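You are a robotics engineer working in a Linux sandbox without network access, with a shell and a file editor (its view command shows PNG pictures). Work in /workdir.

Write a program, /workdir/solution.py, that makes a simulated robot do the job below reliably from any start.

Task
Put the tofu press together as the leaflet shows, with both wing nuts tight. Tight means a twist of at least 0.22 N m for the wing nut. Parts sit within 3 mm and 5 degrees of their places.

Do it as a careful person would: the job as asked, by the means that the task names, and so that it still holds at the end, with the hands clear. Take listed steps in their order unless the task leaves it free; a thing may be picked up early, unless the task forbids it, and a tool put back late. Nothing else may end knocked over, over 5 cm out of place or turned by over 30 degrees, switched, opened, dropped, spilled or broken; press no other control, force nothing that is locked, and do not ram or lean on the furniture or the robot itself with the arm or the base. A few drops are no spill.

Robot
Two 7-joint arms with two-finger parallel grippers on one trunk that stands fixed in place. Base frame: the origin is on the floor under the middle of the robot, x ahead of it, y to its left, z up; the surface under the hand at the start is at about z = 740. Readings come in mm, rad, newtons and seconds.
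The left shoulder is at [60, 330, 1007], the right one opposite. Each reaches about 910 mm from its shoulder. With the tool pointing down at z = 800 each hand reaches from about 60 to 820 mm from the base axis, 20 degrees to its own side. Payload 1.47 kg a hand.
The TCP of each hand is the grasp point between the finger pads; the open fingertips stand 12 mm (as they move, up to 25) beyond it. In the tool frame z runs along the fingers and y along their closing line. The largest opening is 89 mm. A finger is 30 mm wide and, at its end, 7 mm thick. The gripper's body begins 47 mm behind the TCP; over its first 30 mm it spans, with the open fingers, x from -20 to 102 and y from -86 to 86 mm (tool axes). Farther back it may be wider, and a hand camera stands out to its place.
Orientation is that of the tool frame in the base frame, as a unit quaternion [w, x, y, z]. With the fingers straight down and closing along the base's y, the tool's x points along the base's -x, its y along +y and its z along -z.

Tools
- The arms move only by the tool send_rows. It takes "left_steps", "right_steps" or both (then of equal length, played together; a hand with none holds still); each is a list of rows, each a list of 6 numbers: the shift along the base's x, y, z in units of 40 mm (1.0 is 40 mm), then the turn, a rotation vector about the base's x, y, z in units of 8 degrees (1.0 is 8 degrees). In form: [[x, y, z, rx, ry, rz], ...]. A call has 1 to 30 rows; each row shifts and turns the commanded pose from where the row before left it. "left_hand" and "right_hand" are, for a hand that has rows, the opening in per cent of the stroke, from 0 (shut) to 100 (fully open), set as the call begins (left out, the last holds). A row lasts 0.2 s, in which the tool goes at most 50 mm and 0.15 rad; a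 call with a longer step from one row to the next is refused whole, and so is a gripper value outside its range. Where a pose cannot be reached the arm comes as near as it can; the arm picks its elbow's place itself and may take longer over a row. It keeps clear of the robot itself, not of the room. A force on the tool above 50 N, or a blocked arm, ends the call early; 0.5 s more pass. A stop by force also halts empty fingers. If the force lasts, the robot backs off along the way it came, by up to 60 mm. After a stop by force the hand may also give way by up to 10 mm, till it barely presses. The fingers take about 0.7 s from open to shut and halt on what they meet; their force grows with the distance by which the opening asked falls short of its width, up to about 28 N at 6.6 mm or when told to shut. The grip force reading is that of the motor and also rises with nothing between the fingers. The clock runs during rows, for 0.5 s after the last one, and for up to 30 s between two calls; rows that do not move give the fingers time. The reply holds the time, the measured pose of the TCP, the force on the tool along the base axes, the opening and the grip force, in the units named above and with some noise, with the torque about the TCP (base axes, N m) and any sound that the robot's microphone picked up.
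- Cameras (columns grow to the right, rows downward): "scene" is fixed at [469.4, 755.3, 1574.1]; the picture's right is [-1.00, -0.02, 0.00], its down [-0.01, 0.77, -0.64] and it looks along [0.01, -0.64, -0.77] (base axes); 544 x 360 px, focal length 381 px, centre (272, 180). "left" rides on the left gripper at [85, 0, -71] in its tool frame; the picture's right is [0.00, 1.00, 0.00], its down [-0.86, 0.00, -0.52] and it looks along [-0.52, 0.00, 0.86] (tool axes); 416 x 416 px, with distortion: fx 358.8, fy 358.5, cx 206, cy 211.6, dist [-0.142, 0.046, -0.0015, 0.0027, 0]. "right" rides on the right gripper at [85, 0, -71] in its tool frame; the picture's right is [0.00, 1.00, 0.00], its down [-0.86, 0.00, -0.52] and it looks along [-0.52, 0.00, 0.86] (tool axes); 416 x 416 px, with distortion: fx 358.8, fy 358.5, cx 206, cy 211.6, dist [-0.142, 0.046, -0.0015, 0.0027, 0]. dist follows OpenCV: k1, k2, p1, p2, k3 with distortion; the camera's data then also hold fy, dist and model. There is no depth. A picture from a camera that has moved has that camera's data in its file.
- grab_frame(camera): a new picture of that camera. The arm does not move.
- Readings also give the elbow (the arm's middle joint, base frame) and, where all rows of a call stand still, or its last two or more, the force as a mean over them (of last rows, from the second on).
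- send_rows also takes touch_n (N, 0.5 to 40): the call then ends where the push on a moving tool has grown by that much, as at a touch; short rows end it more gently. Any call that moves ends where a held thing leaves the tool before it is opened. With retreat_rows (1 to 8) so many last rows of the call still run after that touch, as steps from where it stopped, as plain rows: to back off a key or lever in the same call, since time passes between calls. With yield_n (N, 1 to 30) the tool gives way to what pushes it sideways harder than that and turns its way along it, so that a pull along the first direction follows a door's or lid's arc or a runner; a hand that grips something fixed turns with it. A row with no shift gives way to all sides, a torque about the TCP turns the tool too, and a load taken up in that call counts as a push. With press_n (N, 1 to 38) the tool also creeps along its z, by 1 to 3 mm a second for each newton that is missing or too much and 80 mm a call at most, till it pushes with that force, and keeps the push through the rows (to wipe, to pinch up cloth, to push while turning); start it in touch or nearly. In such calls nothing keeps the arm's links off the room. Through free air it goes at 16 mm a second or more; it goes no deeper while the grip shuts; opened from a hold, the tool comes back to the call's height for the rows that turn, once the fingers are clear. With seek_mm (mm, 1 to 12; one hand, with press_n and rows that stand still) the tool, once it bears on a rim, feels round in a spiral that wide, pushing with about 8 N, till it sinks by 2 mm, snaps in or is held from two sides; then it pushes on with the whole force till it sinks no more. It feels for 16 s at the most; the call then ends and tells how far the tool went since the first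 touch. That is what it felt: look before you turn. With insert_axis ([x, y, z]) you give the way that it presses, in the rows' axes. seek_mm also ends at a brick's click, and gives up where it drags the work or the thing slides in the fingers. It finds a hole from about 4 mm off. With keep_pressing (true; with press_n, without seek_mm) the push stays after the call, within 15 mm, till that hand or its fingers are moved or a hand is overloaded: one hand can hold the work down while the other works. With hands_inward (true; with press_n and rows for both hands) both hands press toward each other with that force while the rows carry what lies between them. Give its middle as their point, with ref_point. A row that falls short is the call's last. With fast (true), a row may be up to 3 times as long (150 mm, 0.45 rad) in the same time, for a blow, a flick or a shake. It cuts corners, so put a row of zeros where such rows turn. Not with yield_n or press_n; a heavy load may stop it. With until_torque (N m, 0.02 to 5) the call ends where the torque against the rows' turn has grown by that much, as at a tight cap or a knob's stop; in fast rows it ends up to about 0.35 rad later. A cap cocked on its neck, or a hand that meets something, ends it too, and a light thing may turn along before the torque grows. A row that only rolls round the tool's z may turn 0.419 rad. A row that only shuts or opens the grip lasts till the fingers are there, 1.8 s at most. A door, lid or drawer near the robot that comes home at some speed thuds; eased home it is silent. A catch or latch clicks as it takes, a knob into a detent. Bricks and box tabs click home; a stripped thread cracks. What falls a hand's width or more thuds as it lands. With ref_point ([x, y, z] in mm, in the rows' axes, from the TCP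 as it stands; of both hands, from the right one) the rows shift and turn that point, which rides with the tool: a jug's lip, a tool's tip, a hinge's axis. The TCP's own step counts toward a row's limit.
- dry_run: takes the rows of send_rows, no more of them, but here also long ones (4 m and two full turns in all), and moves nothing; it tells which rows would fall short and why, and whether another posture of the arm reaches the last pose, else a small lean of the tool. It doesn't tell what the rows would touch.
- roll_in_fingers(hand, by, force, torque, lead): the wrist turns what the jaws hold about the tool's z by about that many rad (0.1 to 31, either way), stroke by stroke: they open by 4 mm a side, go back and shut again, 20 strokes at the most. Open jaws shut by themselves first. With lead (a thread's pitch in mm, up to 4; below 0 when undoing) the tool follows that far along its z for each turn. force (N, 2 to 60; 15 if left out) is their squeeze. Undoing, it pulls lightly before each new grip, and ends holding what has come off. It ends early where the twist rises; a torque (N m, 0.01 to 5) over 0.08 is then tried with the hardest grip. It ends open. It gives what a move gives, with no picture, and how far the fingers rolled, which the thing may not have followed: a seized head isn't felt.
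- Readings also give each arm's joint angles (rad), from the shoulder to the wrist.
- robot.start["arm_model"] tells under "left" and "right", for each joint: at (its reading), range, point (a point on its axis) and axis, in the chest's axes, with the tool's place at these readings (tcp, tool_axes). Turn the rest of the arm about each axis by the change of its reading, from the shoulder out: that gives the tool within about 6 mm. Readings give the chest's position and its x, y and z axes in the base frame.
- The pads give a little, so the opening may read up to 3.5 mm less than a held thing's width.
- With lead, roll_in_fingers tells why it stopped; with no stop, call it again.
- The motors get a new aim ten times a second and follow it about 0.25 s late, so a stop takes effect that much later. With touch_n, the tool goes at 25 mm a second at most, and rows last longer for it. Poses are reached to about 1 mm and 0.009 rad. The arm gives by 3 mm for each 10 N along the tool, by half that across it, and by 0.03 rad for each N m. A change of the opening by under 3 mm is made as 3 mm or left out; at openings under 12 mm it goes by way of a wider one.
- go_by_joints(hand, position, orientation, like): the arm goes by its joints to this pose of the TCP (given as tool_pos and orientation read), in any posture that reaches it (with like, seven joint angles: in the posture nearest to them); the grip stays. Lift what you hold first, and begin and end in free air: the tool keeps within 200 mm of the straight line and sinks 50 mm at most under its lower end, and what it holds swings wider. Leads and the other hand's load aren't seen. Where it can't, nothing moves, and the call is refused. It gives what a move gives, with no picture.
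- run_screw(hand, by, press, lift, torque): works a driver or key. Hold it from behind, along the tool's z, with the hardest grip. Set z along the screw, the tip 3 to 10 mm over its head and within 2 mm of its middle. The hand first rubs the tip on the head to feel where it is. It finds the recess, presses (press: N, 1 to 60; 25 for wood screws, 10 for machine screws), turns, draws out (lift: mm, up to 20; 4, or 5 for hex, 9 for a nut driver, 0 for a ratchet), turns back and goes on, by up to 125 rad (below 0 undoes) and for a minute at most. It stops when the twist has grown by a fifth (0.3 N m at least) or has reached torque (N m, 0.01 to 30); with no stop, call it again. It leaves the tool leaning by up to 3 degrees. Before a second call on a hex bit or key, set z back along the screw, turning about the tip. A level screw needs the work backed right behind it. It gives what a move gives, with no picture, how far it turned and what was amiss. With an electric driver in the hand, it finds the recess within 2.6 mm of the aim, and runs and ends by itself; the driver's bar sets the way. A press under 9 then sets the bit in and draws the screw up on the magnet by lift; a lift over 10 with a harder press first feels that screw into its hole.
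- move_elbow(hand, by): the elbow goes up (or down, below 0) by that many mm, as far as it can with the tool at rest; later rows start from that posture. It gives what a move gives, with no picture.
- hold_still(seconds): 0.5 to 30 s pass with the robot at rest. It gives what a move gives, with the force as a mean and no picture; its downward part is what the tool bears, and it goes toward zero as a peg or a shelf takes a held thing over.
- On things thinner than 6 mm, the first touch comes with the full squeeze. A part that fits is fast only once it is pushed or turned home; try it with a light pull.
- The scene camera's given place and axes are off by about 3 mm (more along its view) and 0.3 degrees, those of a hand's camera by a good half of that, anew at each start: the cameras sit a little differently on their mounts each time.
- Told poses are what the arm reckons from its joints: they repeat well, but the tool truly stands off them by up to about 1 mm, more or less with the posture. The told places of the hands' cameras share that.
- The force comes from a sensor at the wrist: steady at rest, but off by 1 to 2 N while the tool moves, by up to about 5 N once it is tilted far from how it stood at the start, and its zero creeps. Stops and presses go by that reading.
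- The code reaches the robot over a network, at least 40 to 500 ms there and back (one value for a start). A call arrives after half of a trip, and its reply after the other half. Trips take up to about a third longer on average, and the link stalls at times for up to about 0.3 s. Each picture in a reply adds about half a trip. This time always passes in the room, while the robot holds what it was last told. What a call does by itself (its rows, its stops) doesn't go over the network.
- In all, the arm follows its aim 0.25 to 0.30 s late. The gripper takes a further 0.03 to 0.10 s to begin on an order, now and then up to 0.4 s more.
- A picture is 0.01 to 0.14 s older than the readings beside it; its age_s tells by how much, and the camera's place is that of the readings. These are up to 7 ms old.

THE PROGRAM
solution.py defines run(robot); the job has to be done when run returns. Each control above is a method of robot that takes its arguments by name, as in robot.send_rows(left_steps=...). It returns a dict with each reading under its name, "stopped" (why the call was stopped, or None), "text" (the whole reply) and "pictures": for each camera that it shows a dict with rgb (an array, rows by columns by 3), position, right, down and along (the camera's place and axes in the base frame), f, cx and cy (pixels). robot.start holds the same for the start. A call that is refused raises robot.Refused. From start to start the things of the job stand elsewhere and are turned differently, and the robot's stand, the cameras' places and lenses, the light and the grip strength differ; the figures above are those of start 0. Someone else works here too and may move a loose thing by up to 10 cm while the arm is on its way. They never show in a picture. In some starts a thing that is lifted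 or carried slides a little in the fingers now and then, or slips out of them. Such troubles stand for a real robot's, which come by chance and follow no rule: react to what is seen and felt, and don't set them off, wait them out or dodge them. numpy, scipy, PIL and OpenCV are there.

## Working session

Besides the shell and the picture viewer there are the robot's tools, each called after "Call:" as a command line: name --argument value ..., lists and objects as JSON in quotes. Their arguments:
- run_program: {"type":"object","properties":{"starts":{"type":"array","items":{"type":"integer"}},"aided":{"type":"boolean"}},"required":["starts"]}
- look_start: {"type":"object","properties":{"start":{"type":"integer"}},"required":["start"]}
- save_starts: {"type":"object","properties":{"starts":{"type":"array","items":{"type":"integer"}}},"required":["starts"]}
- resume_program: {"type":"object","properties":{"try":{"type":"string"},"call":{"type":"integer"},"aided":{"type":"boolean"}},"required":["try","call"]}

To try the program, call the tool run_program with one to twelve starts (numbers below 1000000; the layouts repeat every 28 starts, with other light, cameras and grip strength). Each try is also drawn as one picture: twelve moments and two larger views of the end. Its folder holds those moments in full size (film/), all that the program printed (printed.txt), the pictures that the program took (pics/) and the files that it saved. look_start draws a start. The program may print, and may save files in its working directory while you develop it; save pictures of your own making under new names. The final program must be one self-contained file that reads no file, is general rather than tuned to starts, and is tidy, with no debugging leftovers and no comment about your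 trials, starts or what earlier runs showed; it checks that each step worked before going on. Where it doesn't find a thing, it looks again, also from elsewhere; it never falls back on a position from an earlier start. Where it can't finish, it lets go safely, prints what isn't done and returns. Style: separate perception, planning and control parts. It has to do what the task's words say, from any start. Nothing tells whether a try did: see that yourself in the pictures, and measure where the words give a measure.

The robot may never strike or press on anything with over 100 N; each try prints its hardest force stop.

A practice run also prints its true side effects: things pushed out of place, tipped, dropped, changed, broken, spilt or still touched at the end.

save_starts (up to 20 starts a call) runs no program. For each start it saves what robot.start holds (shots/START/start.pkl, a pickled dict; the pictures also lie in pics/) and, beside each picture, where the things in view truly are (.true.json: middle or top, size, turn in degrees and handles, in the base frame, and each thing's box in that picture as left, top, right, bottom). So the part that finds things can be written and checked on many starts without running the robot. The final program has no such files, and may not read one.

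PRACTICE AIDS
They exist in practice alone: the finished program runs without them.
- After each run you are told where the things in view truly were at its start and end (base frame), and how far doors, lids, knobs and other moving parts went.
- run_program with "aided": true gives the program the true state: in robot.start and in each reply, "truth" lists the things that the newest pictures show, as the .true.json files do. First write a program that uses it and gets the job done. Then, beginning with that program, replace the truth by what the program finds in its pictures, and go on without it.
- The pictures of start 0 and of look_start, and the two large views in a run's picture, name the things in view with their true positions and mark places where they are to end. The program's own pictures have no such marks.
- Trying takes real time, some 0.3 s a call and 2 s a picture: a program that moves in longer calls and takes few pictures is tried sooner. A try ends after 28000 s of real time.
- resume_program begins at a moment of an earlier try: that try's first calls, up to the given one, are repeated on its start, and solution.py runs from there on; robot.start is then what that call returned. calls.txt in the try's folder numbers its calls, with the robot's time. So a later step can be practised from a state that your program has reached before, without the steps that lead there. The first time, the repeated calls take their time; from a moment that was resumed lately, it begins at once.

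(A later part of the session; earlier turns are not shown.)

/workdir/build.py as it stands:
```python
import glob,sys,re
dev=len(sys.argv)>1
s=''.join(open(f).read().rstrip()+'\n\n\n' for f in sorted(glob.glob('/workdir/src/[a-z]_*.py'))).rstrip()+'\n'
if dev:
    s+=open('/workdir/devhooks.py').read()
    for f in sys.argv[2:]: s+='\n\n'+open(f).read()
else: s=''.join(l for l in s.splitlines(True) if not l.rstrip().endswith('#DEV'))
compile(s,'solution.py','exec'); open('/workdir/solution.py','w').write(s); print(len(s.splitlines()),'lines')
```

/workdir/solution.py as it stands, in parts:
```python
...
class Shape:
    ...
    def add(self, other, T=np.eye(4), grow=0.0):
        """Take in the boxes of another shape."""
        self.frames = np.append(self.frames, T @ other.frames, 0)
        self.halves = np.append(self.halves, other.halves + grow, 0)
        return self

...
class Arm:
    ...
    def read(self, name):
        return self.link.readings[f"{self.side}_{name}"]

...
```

```bash
cd /workdir && cat src/d_vision.py; head -12 src/a_geom.py; python build.py; python -m pyflakes solution.py 2>&1 | head; awk 'length>120' solution.py | wc -l; python build.py dev
```

```text
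# ======================================================================================
# Perception: pictures, material colours, fitting shapes to edges, searching for parts.
# ======================================================================================
# Colours of the materials against the mat's: log(R/G), log(G/B), log(G); middles and spreads.
SWATCHES = {
    "mat": [((0.00, 0.00, -0.05), (0.04, 0.03, 0.25)), ((0.00, 0.04, -0.7), (0.05, 0.05, 0.3))],
    "table": [((0.35, 0.00, -0.15), (0.02, 0.025, 0.22)), ((0.35, 0.02, -0.7), (0.03, 0.035, 0.25))],
    "dark": [((0.49, -0.01, -0.35), (0.04, 0.04, 0.2)), ((0.51, 0.12, -1.15), (0.07, 0.07, 0.25))],
    "light": [((0.44, 0.28, -0.25), (0.035, 0.05, 0.22)), ((0.35, 0.15, 0.35), (0.06, 0.04, 0.15)),
              ((0.22, 0.05, 0.4), (0.045, 0.045, 0.12))],
    "brass": [((0.33, 0.9, -0.8), (0.13, 0.22, 0.35)), ((0.39, 0.52, 0.05), (0.05, 0.08, 0.22)),
              ((0.29, 0.35, 0.35), (0.06, 0.05, 0.18)), ((0.18, 0.55, -0.55), (0.1, 0.13, 0.25))],
    "white": [((0.21, -0.17, 0.5), (0.03, 0.04, 0.18)), ((0.21, -0.1, 0.0), (0.045, 0.04, 0.25))],
    "black": [((0.26, -0.11, -1.15), (0.035, 0.045, 0.3))],
}
SIZE = 480
CENTRE = SIZE / 2


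class Lens:
    """A hand's camera: how to straighten its pictures, and how it truly sits on the tool."""

    def __init__(self, picture, tool):
        self.f = float(picture["f"])
        told = np.array([[self.f, 0, picture["cx"]], [0, picture.get("fy", self.f), picture["cy"]], [0, 0, 1]])
        ideal = np.array([[self.f, 0, CENTRE], [0, self.f, CENTRE], [0, 0, 1]])
        bend = np.array(picture.get("dist", np.zeros(5)), float)
        self.maps = cv2.initUndistortRectifyMap(told, bend, None, ideal, (SIZE, SIZE), cv2.CV_32FC1)
        rows, columns = picture["rgb"].shape[:2]
        self.valid = (self.maps[0] > 3) & (self.maps[0] < columns - 4) & (self.maps[1] > 3) & (self.maps[1] < rows - 4)
        self.mount = inv(tool) @ self.told_pose(picture)
        self.error = np.zeros(6)
        self.mat_colour = np.array([118.0, 143.0, 113.0])

    @staticmethod
    def told_pose(picture):
        return pose(picture["position"], orthonormal(np.array([picture[k] for k in ("right", "down", "along")]).T))

    def balance(self, rgb):
        """The mat's colour in this picture, or as last seen."""
        r, g, b = small = rgb[::4, ::4].reshape(-1, 3).T + 4.0
        green = (g > 1.08 * r) & (g > b) & (g > 50) & (b > 0.72 * r)
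        if green.sum() > 300:
            self.mat_colour = np.median(small[:, green], 1)
        return self.mat_colour


class View:
    """One straightened picture, with the place of its camera, of the fingers in it and of the other hand."""

    def __init__(self, lens, picture, tool, width, other_hand=()):
        self.lens, self.told, self.tool = lens, Lens.told_pose(picture), tool
        self.fingers, self.pads = (finger_shape(width), tool), pad_outline(width)
        self.hands = [self.fingers, *other_hand]
        self.balance = lens.balance(picture["rgb"])
        self.image = cv2.remap(picture["rgb"].astype(np.float32), *lens.maps, cv2.INTER_CUBIC).clip(0, 255)
        self.shares = {}
        self.place()

    def place(self, shift=(0.0, 0.0, 0.0)):
        self.shift = np.array(shift)
        self.pose = shifted(self.told @ nudged(np.eye(4), self.lens.error), shift)
        self.eye, self.to_camera = self.pose[:3, 3], inv(self.pose)

    def project(self, points):
        c = apply(self.to_camera, points)
        return CENTRE + self.lens.f * c[..., :2] / np.maximum(c[..., 2:], 5)

    def at(self, layer, points):
        """A layer's values where these points show; the layer's corner value stands for outside."""
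        u = np.clip(self.project(points) + 0.5, 0, SIZE - 1).astype(int)
        return layer[u[..., 1], u[..., 0]]

    def glare(self):
        """How far each pixel is burnt out, from 0 to 1; light wood is the likeliest to be."""
        return np.clip((self.image[..., :2].min(2) - 218) / 18, 0, 1)

    def share(self, material):
        """How likely each pixel is to show this material, from 0 to 255."""
        if not self.shares:
            logs = np.log((cv2.GaussianBlur(self.image, (0, 0), 0.7) + 4) / self.balance.astype(np.float32))
            tones = [logs[..., 0] - logs[..., 1], logs[..., 1] - logs[..., 2], logs[..., 1]]
            odds = {name: sum((1 + sum(((t - m) / s) ** 2 for t, m, s in zip(tones, middle, spread)) / 6) ** -4.5
                              / float(np.prod(spread) * len(swatches)) for middle, spread in swatches)
                    for name, swatches in SWATCHES.items()}
            total = sum(odds.values()) + 1e-3
            odds["light"] = np.maximum(odds["light"], 0.65 * self.glare() * total)
            self.shares.update({name: (255 * o / total * self.lens.valid).astype(np.uint8) for name, o in odds.items()})
        return self.shares[material]

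    def outline(self, placed, grow=0):
        """The pixels that these placed shapes cover."""
        mask = np.zeros((SIZE, SIZE), np.uint8)
        for shape, T in placed:
            for corners in self.project(apply(T, shape.corners())):
                hull = cv2.convexHull((corners.clip(-4000, 4000) * 8).astype(np.int32))
                cv2.fillConvexPoly(mask, hull, 1, cv2.LINE_8, 3)
        return (cv2.dilate(mask, np.ones((2 * grow + 1,) * 2, np.uint8)) if grow else mask) > 0

    def evidence(self, material, known):
        """For each pixel, from -1 to 1, whether it shows a not yet known thing of this material."""
        share = self.share(material).astype(np.float32)
        if material == "brass":
            share = share + 0.3 * self.share("light")
        elif material == "light":
            share = share + 0.5 * self.share("brass")
        layer = np.maximum(share / 127.5, self.glare()).astype(np.float32) - 1
        others = self.outline([(s, T) for s, T in known if s.colour not in (material, None)], 1)
        layer[others] = np.clip(layer[others], -0.3, 0.3 if material == "brass" else 1)
        layer[self.outline([(s, T) for s, T in known if s.colour in (material, None)] + [self.fingers], 2)] = 0
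        return layer * self.lens.valid


class EdgeMatch:
    """The edges of a placed shape that a view should show, each paired with an edge in the picture."""

    def __init__(self, shape, T, view, blockers, reach):
        R, points = T[:3, :3], apply(T, shape.edge)
        sight = unit(view.eye - points) @ R
        a, b = (shape.face_a * sight).sum(1), (shape.face_b * sight).sum(1)
        rim = ((a > 0) != (b > 0)) & ~shape.inner
        shown = np.where(shape.inner, a > 0.15, rim | ((np.minimum(a, b) > 0.06) & ~shape.smooth))
        i = np.flatnonzero(shown & view.at(view.lens.valid, points))
        i = i[~Solids([(shape, T)]).hides(points[i], view.eye, -0.2, 1.5)]
        i = i[~Solids(view.hands * (shape.colour != "black")).hides(points[i], view.eye, 1.0)]
        i = i[~blockers.hides(points[i], view.eye, 0.3, 2.5)]
        self.view, self.local, self.rim, self.count = view, shape.edge[i], rim[i], len(i)
        self.normal, self.target = np.zeros((2, self.count, 2))
        self.trust, self.support = np.zeros((2, self.count))
        if self.count:
            spot = view.project(points[i])
            along = unit(view.project(points[i] + 0.1 * shape.tangent[i] @ R.T) - spot)
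            outward = view.project(points[i] + 0.1 * (shape.face_a[i] + shape.face_b[i]) @ R.T) - spot
            self.normal = along[:, ::-1] * [1, -1]
            self.normal *= np.where((self.normal * outward).sum(1) < 0, -1, 1)[:, None]
            onto_a = ((view.project(points[i] - 0.1 * shape.face_b[i] @ R.T) - spot) * self.normal).sum(1)
            more_lit = (shape.face_a[i] - shape.face_b[i]) @ R[2]
            brighter = np.sign(onto_a * more_lit) * (np.abs(more_lit) > 0.5) * ~self.rim * (shape.colour != "brass")
            self.scan(spot, along, shape.colour, shape.inner[i], brighter, reach)

    def scan(self, spot, along, material, inner, brighter, reach):
        """Look across each edge for the best step in colour; faces that look up are the brighter ones."""
        steps = np.arange(-reach - 3, reach + 3.01, 0.5)
        line = spot[:, None] + steps[:, None] * self.normal[:, None]

        def sample(layer, aside=0.0, how=cv2.INTER_LINEAR):
            grid = (line + aside * along[:, None]).astype(np.float32)
            return cv2.remap(layer, grid[..., 0], grid[..., 1], how)

        colour = sum(sample(self.view.image, k, cv2.INTER_CUBIC) for k in (-1, 0, 1)) / 3
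        change = colour[:, 6:-4] - colour[:, 4:-6]
        hue = change - change.mean(2, keepdims=True)
        slope = np.sqrt((change ** 2).sum(2) + 8 * (hue ** 2).sum(2))
        peak = (slope[:, 1:-1] >= slope[:, 2:]) & (slope[:, 1:-1] >= slope[:, :-2])
        strength = slope[:, 1:-1] / (slope[:, 1:-1] + 6 + 0.1 * colour[:, 6:-6].mean(2))
        own = sample(self.view.share(material)) / 255
        inside = np.maximum(own[:, 1:-11], own[:, 3:-9])
        outside = np.minimum(own[:, 11:-1], own[:, 9:-3])
        fits = np.where(self.rim[:, None], (0.3 + 0.7 * inside) * (1 - 0.4 * outside),
                        0.3 + 0.5 * np.where(inner[:, None], np.maximum(inside, outside), (inside + outside) / 2))
        fits = fits * np.where(change[:, 1:-1].sum(2) * brighter[:, None] < 0, 0.35, 1)
        steps = steps[6:-6]
        merit = peak * strength ** 2 * fits * (sample(self.view.lens.valid.astype(np.uint8))[:, 6:-6] > 0)
        k, n = (merit * np.exp(-(steps / (0.75 * reach)) ** 2 / 2)).argmax(1), np.arange(self.count)
        before, here, after = slope[n, k], slope[n, k + 1], slope[n, k + 2]
        away = steps[k] + np.clip(0.25 * (after - before) / np.maximum(2 * here - before - after, 1e-3), -0.5, 0.5)
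        self.target = spot + away[:, None] * self.normal
        self.trust = np.minimum(1, 2.5 * merit[n, k])
        self.support = self.trust * np.exp(-(away / 0.9) ** 2 / 2)

    def terms(self, T, reach):
        """Normal equations for steps of the shape, the view and the lens; outlines may look fat or thin."""
        points = apply(T, self.local)
        c = apply(self.view.to_camera, points)
        miss = ((self.target - self.view.project(points)) * self.normal).sum(1)
        pull = np.c_[self.normal, -(self.normal * c[:, :2]).sum(1) / c[:, 2]] * self.view.lens.f / c[:, 2:]
        world = pull @ self.view.pose[:3, :3].T
        rows = np.c_[world, np.cross(points - T[:3, 3], world), -world, -pull, -np.cross(c, pull), miss]
        weights = self.trust / (1 + (miss / (0.35 * reach)) ** 2) ** 2 * min(1.0, (2 / reach) ** 2)
        fat = (weights * self.rim) @ rows
        return rows.T @ (rows * weights[:, None]) - np.outer(fat, fat) / (weights @ self.rim + 0.4 ** -2)


def doubt(shift, spin, R=np.eye(3)):
    """The weight of a belief in a pose: spreads in mm and degrees, along and about the axes R."""
    spreads = np.r_[np.broadcast_to(shift, 3), np.radians(np.broadcast_to(spin, 3))]
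    axes = np.kron(np.eye(2), R)
    return axes @ np.diag(spreads ** -2.0) @ axes.T


class Fit:
    """A shape, a belief in its pose (which may go with a carrier's), and what pictures make of it."""

    def __init__(self, shape, guess, belief, start=None, carrier=None):
        self.shape, self.guess, self.belief, self.carrier = shape, guess, belief, carrier
        self.pose = guess if start is None else start
        self.count, self.quality, self.spread = 0, 0.0, None

    def expected(self):
        return self.carrier.pose @ inv(self.carrier.guess) @ self.guess if self.carrier else self.guess


def belief_terms(fits, size):
    """The normal equations of the beliefs alone."""
    H, g = np.zeros((size, size)), np.zeros(size)
    for i, fit in enumerate(fits):
        J = np.eye(6, size, 6 * i)
        if fit.carrier:
            k = 6 * fits.index(fit.carrier)
            J[:, k:k + 6] = -np.eye(6)
            J[:3, k + 3:k + 6] = np.cross(np.eye(3), fit.pose[:3, 3] - fit.carrier.pose[:3, 3])
        H += J.T @ fit.belief @ J
        g += J.T @ fit.belief @ offset(fit.pose, fit.expected())
    return H, g


def adjust(fits, views, known, reaches=(8, 5, 3, 2, 1.5), slack=0.4, calibrate=False):
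    """Move shapes, and the views within their slack, until the shapes' edges lie on the pictures' edges."""
    views, n = [copy.copy(v) for v in views], 6 * len(fits)
    size = n + 3 * len(views) + 6
    firmness = np.r_[np.repeat(np.broadcast_to(slack, len(views)) ** -2.0, 3),
                     np.diag(doubt((1.5, 1.5, 3), 0.2)) * (1 if calibrate else 1e6)]

    def match(reach):
        blockers = [Solids(known + [(f.shape, f.pose) for f in fits if f is not fit]) for fit in fits]
        return [(i, j, EdgeMatch(fit.shape, fit.pose, view, blockers[i], reach))
                for i, fit in enumerate(fits) for j, view in enumerate(views)]

    for reach in reaches:
        matches = [m for m in match(reach) if m[2].count]
        pads = [EdgeMatch(v.pads, shifted(v.tool, v.shift), v, Solids([]), 1.5 * reach) for v in views * calibrate]
        for _ in range(3):
            H, g = belief_terms(fits, size)
            for view, edges in zip(views, pads):
                terms = edges.terms(shifted(view.tool, view.shift), 1.5 * reach) / len(views)
                H[-6:, -6:] += terms[9:-1, 9:-1]
                g[-6:] += terms[9:-1, -1]
            H[n:, n:] += np.diag(firmness)
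            g[n:] -= firmness * np.concatenate([v.shift for v in views] + [views[0].lens.error * calibrate])
            for i, j, edges in matches:
                terms = edges.terms(fits[i].pose, reach)
                k = np.r_[6 * i:6 * i + 6, n + 3 * j:n + 3 * j + 3, size - 6:size]
                H[np.ix_(k, k)] += terms[:-1, :-1]
                g[k] += terms[:-1, -1]
            step = np.linalg.solve(H, g)
            for i, fit in enumerate(fits):
                fit.pose = nudged(fit.pose, step[6 * i:6 * i + 6])
            if calibrate:
                views[0].lens.error = views[0].lens.error + step[-6:]
            for j, view in enumerate(views):
                view.place(view.shift + step[n + 3 * j:n + 3 * j + 3])
    matches, spread = match(1.5), np.linalg.inv(H)
    for i, fit in enumerate(fits):
        own = [edges for k, _, edges in matches if k == i]
        fit.count = sum(edges.count for edges in own)
        fit.quality = sum(edges.support.sum() for edges in own) / (fit.count + 10)
        fit.spread = spread[6 * i:6 * i + 6, 6 * i:6 * i + 6]
    return fits[0]


def covered(layer, view, corners):
    """The sum of a layer over the pixels that these boxes cover, in square mm at their distance."""
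    spots = view.project(corners)
    low = np.clip(spots.min((0, 1)), 0, SIZE - 1).astype(int)
    high = np.clip(spots.max((0, 1)) + 2, 1, SIZE).astype(int)
    patch = layer[low[1]:high[1], low[0]:high[0]]
    if not patch.size:
        return 0.0
    mask = np.zeros(patch.shape, np.uint8)
    for box in ((spots - low).clip(-4000, 4000) * 8).astype(np.int32):
        cv2.fillConvexPoly(mask, cv2.convexHull(box), 1, cv2.LINE_8, 3)
    return float(patch[mask > 0].sum()) * (np.linalg.norm(corners.mean((0, 1)) - view.eye) / view.lens.f) ** 2


def best_apart(positions, rotations, scores, spacing, degrees, count):
    """Indices of the best scores, leaving out those that lie much as a better one does."""
    left, chosen = np.argsort(-scores), []
    while len(left) and len(chosen) < count:
        chosen.append(left[0])
        alike = np.einsum("nij,ij->n", rotations[left], rotations[left[0]]) > 1 + 2 * np.cos(np.radians(degrees))
        left = left[~(alike & (np.linalg.norm(positions[left] - positions[left[0]], axis=1) < spacing))]
    return np.array(chosen, int)


def leaders(positions, scores, each):
    """Indices of the best scores, with at most so many from each 50 mm square."""
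    cells = (positions[:, :2] // 50) @ [1, 1000]
    order = np.lexsort((-scores, cells))
    order = order[np.arange(len(order)) - np.searchsorted(cells[order], cells[order]) < each]
    return order[np.argsort(-scores[order])]


class Search:
    """Looks in several views for parts of one kind that lie on the ground beside the known things."""

    def __init__(self, kind, views, known, ground, askew=False, covered_by=()):
        self.kind, self.views, self.ground, self.known, self.askew = kind, views, ground, known, askew
        self.layers = [v.evidence(kind.shape.colour, known) * (1 - sum(v.share(c) / 255 for c in covered_by))
                       for v in views]
        if kind.shape.colour == "white":
            for view, layer in zip(views, self.layers):
                labels = ndimage.label(ndimage.binary_opening(layer > 0, iterations=2))[0]
                largest = 12 * (kind.radius * view.lens.f / (view.eye[2] - TABLE_Z - 20)) ** 2
                layer[(np.bincount(labels.ravel()) > largest)[labels] & (labels > 0)] = 0
        self.boxes, self.attitudes = kind.shape.corners(), kind.attitudes(askew)
        self.feet = kind.corners[np.unique((kind.corners @ self.attitudes[:, 2].T).argsort(0)[:4])]

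    def rest_height(self, spots, R):
        feet = self.feet @ R.T
        return (self.ground(spots[..., None, :] + feet[:, :2]) - feet[:, 2]).max(-1)

    def cover(self, T, layers=None):
        placed = apply(T, self.boxes)
        return sum(covered(layer, v, placed) for v, layer in zip(self.views, layers or self.layers))

    def spots(self, low, high):
        """Places between low and high where the views show something of the part's colour."""
        axes = [np.arange(a, b + 1, self.kind.step) for a, b in zip(low, high)]
        spots = np.stack(np.meshgrid(*axes), -1).reshape(-1, 2)
        grown = [cv2.dilate(layer, np.ones((7, 7), np.uint8)) for layer in self.layers]
        lifts = np.unique(np.round(-(self.feet @ self.attitudes[:, 2].T).min(0) / 8) * 8)
        heat = np.max([sum(v.at(g, np.c_[spots, self.ground(spots) + lift]) for v, g in zip(self.views, grown))
                       for lift in lifts], 0)
        return spots[np.argsort(-heat)[:min(500000 // len(self.attitudes), (heat > 0.5).sum())]]

    def guesses(self, spots, count):
        """Rough poses over these spots that cover the most evidence, no one place getting all of them."""
        kind = self.kind
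        at = np.vstack([np.c_[spots, self.rest_height(spots, R)] for R in self.attitudes])
        R, scores = np.repeat(self.attitudes, len(spots), 0), 0
        order = np.random.default_rng(0).permutation(len(kind.skin))
        for probes, each, keep in ((order[:8], 2500, 20000), (order[8:70], 400, 3000)):
            points = at[:, None] + 0.85 * kind.skin[probes] @ R.transpose(0, 2, 1)
            scores = scores + sum(v.at(layer, points).sum(1) for v, layer in zip(self.views, self.layers))
            best = leaders(at, scores, each)[:keep]
            at, R, scores = at[best], R[best], scores[best]
        best = best_apart(at, R, scores, 1.5 * kind.step, min(25, 700 / kind.radius), 600)
        best = best[leaders(at[best], scores[best], 40)[:200]]
        at, R = at[best], R[best]
        scores = np.array([self.cover(pose(p, r)) for p, r in zip(at, R)])
        best = best_apart(at, R, scores, max(3 * kind.step, 0.4 * kind.radius), 35, 60)
        best = best[leaders(at[best], scores[best], 5 if kind.small else 2)[:count]]
        return [pose(at[i], R[i]) for i in best if scores[i] > 0]

    def climb(self, T):
        """Slide and turn a pose on the ground to where it covers the most evidence."""
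        best, size = self.cover(T), float(self.kind.step)
        for _ in range(25):
            before = best
            long = unit(T[:3, 0] * [1, 1, 0] + 1e-6 * X)
            for way in (np.r_[long, 0, 0, 0], np.r_[np.cross(Z, long), 0, 0, 0], np.r_[0, 0, 0, Z / self.kind.radius]):
                for sign in (1, -1):
                    trial = nudged(T, sign * size * way)
                    trial[2, 3] = self.rest_height(trial[:2, 3], trial[:3, :3])
                    score = self.cover(trial)
                    if score > best:
                        T, best = trial, score
                        break
            size /= 2 if best == before else 1
            if size < 0.7:
                break
        return T

    def examine(self, guess):
        """The fit near a guess, with how purely it covers evidence."""
        shape = self.kind.shape
        views = [v for v in self.views if v.at(v.lens.valid, apply(guess, self.kind.skin)).mean() > 0.2]
        tilt = 1 if np.abs(guess[2, :3]).max() > 0.999 and not (self.kind.small or self.askew) else 10
        views = views or self.views
        rough = adjust([Fit(shape, guess, doubt((5, 5, 0.3 * tilt), (tilt, tilt, 10)))], views, self.known, (6, 4))
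        fit = adjust([Fit(shape, rough.pose, doubt((5, 5, 2), 10))], views, self.known, (4, 3, 2, 2))
        fit.purity = self.purity(fit.pose)
        return fit

    def purity(self, T):
        """How far the pixels that a part at T would cover have its colour, from -1 to 1."""
        return self.cover(T) / (self.cover(T, [np.abs(layer) for layer in self.layers]) + 120)

    def run(self, low, high, count=10):
        """The fits found between low and high, the best borne out first."""
        spots = self.spots(low, high)
        fits = [self.examine(self.climb(T)) for T in self.guesses(spots, count)] if len(spots) else []
        fits = [f for f in fits if f.purity > 0.1 and f.count > 25]
        return sorted(fits, key=lambda f: -f.quality)


import contextlib
import copy
import functools
import itertools

import cv2
import numpy as np
from scipy import ndimage, optimize
from scipy.spatial.transform import Rotation

# ======================================================================================
# Geometry.  Poses are 4x4 matrices; lengths are mm; angles are degrees unless named rad.
2616 lines
python3.13: No module named pyflakes
11
2734 lines
```

```bash
cd /workdir && python build.py && python - <<'E'
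import ast,re,collections
s=open('solution.py').read(); t=ast.parse(s)
loads=collections.Counter(); stores=set()
for n in ast.walk(t):
    if isinstance(n,ast.Name): (loads.update([n.id]) if isinstance(n.ctx,ast.Load) else stores.add(n.id))
    elif isinstance(n,ast.Attribute): (loads.update([n.attr]) if isinstance(n.ctx,ast.Load) else stores.add(n.attr))
    elif isinstance(n,(ast.FunctionDef,ast.ClassDef)): stores.add(n.name)
    elif isinstance(n,ast.alias): stores.add(n.asname or n.name)
print('unused',[x for x in stores if not loads[x] and not x.startswith('_')])
for f in ast.walk(t):
    if isinstance(f,ast.FunctionDef):
        L={n.id for n in ast.walk(f) if isinstance(n,ast.Name) and isinstance(n.ctx,ast.Load)}
        S={n.id for n in ast.walk(f) if isinstance(n,ast.Name) and isinstance(n.ctx,ast.Store)}|{a.arg for a in f.args.args}
        u=[x for x in S-L if x not in('_','self')]
        if u: print(f.name,u)
for i,l in enumerate(s.split('\n')):
    if len(l)>120: print(i+1,len(l),l.strip())
print([l.strip() for l in s.split('\n') if '#' in l and '====' not in l])
E
python build.py dev
```

```text
2616 lines
unused ['optimize']
1058 123 best = max((adjust([Fit(kind.shape, T, loose)], views, known, (10, 5, 2.5), anchored(views, 0.1)) for T in starts),
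1158 122 return Shape().box([-50, -50, -50], [50, 50, np.linalg.norm(wrist - elbow)]), pose(elbow, swing(Z, wrist - elbow))
1223 121 """Tool poses from which the arm's camera sees the target past the screens, and apart from these eyes; best first."""
1250 121 viewpoints(arm, at[:3, 3] - 25 * Z, 235 + 0.35 * kind.radius + further, obstacles, [eye], probes, screens,
1295 122 if obstacles.clearance(arm.shape(), tools).min() > 15 and strain(arm.kinematics, tools, obstacles).max() < 40:
1373 123 for grip in pinches(turn(Z, yaw) @ X, 24.5, MIDDLE, (3, 5, 2), (0, 5, -5, 9, -9, 12, -12), range(0, 360, 18))]
1418 123 grips.append(Grip(inv(part.pose) @ tool, 41, height + 0.5 * abs(side) + 2 * abs(lean), seats=False, grounded=True))
1429 125 """Which arm takes a part how (from the other's hand, if there is a giver), and where it brings it from how far above."""
1528 121 """A part's pose, round the origin, at which two hands that hold it both come from above and from their own sides."""
1830 121 stopped = self.link.call("send_rows", **{f"{self.side}_steps": rows[first:first + 30]}, **options)["stopped"]
2007 122 for cost, tool in viewpoints(arm, target, distance, self.obstacles(arm), eyes, probes)[:3]])
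['# Geometry.  Poses are 4x4 matrices; lengths are mm; angles are degrees unless named rad.', "# Models of the kit and of the hand.  A part's x is its long side, its z is up as assembled.", 'TABLE_Z = 740.0                 # a first guess; the level is measured from the press base', "ROD_X, ROD_TOP = 125.0, 117.0   # from the middle of the base's top face", '# Perception: pictures, material colours, fitting shapes to edges, searching for parts.', "# Colours of the materials against the mat's: log(R/G), log(G/B), log(G); middles and spreads.", '# Planning: postures, viewpoints, routes and grasps.', 'SELF_RIGHTING = {NUT: 30, WASHER: 45, BAR: 40, LID: 18, PLATE: 20}   # the lean from which a part falls into place', 'WINDING = 115.0   # how far a wrist rolls either way without the elbow having to give', 'MEETING = np.array([450.0, 0.0, 920.0])   # about where both hands reach well', 'BY_THE_HUB = pose((fingertip(15.5) - 6) * Z, turn(Z, -8) @ DOWN)   # the tool in the frame of a nut that it turns', '# Control: the two arms.', 'SAG = 12.0   # room left under a large part that is carried, in mm', 'TIGHT, OPENING = 0.33, 54   # N m, with room to spare over the 0.22 asked for; mm', '# The job.']
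2734 lines
```

```bash
cd /workdir && ls && wc -l src/*.py && cat build.py
```

```text
ba.py
build.py
camlib.py
col.py
dev.py
devhooks.py
dims.py
ex2.py
ex_lib.py
gmm.py
kin.py
lab.py
mont.py
pics
plan1.py
plan2.py
rec.py
rec_survey.py
resume.py
runs
shots
solution.py
src
start0
sub.py
t1.py
t_cal.py
t_falls.py
t_fing.py
t_j.py
t_leaf.py
t_lid.py
t_log.py
t_plan.py
t_search.py
t_show.py
t_side.py
t_state.py
t_stress.py
t_survey.py
t_time.py
t_zoom.py
tmp
tools_m.py
tr.sh
    96 src/a_geom.py
   137 src/b_shapes.py
   178 src/c_models.py
   386 src/d_vision.py
    87 src/e_scene.py
   206 src/f_read.py
    96 src/k_kin.py
   130 src/m_plan.py
   443 src/n_grasp.py
   266 src/p_control.py
   223 src/q_observe.py
   401 src/r_job.py
  2649 total
import glob,sys,re
dev=len(sys.argv)>1
s=''.join(open(f).read().rstrip()+'\n\n\n' for f in sorted(glob.glob('/workdir/src/[a-z]_*.py'))).rstrip()+'\n'
if dev:
    s+=open('/workdir/devhooks.py').read()
    for f in sys.argv[2:]: s+='\n\n'+open(f).read()
else: s=''.join(l for l in s.splitlines(True) if not l.rstrip().endswith('#DEV'))
compile(s,'solution.py','exec'); open('/workdir/solution.py','w').write(s); print(len(s.splitlines()),'lines')
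```

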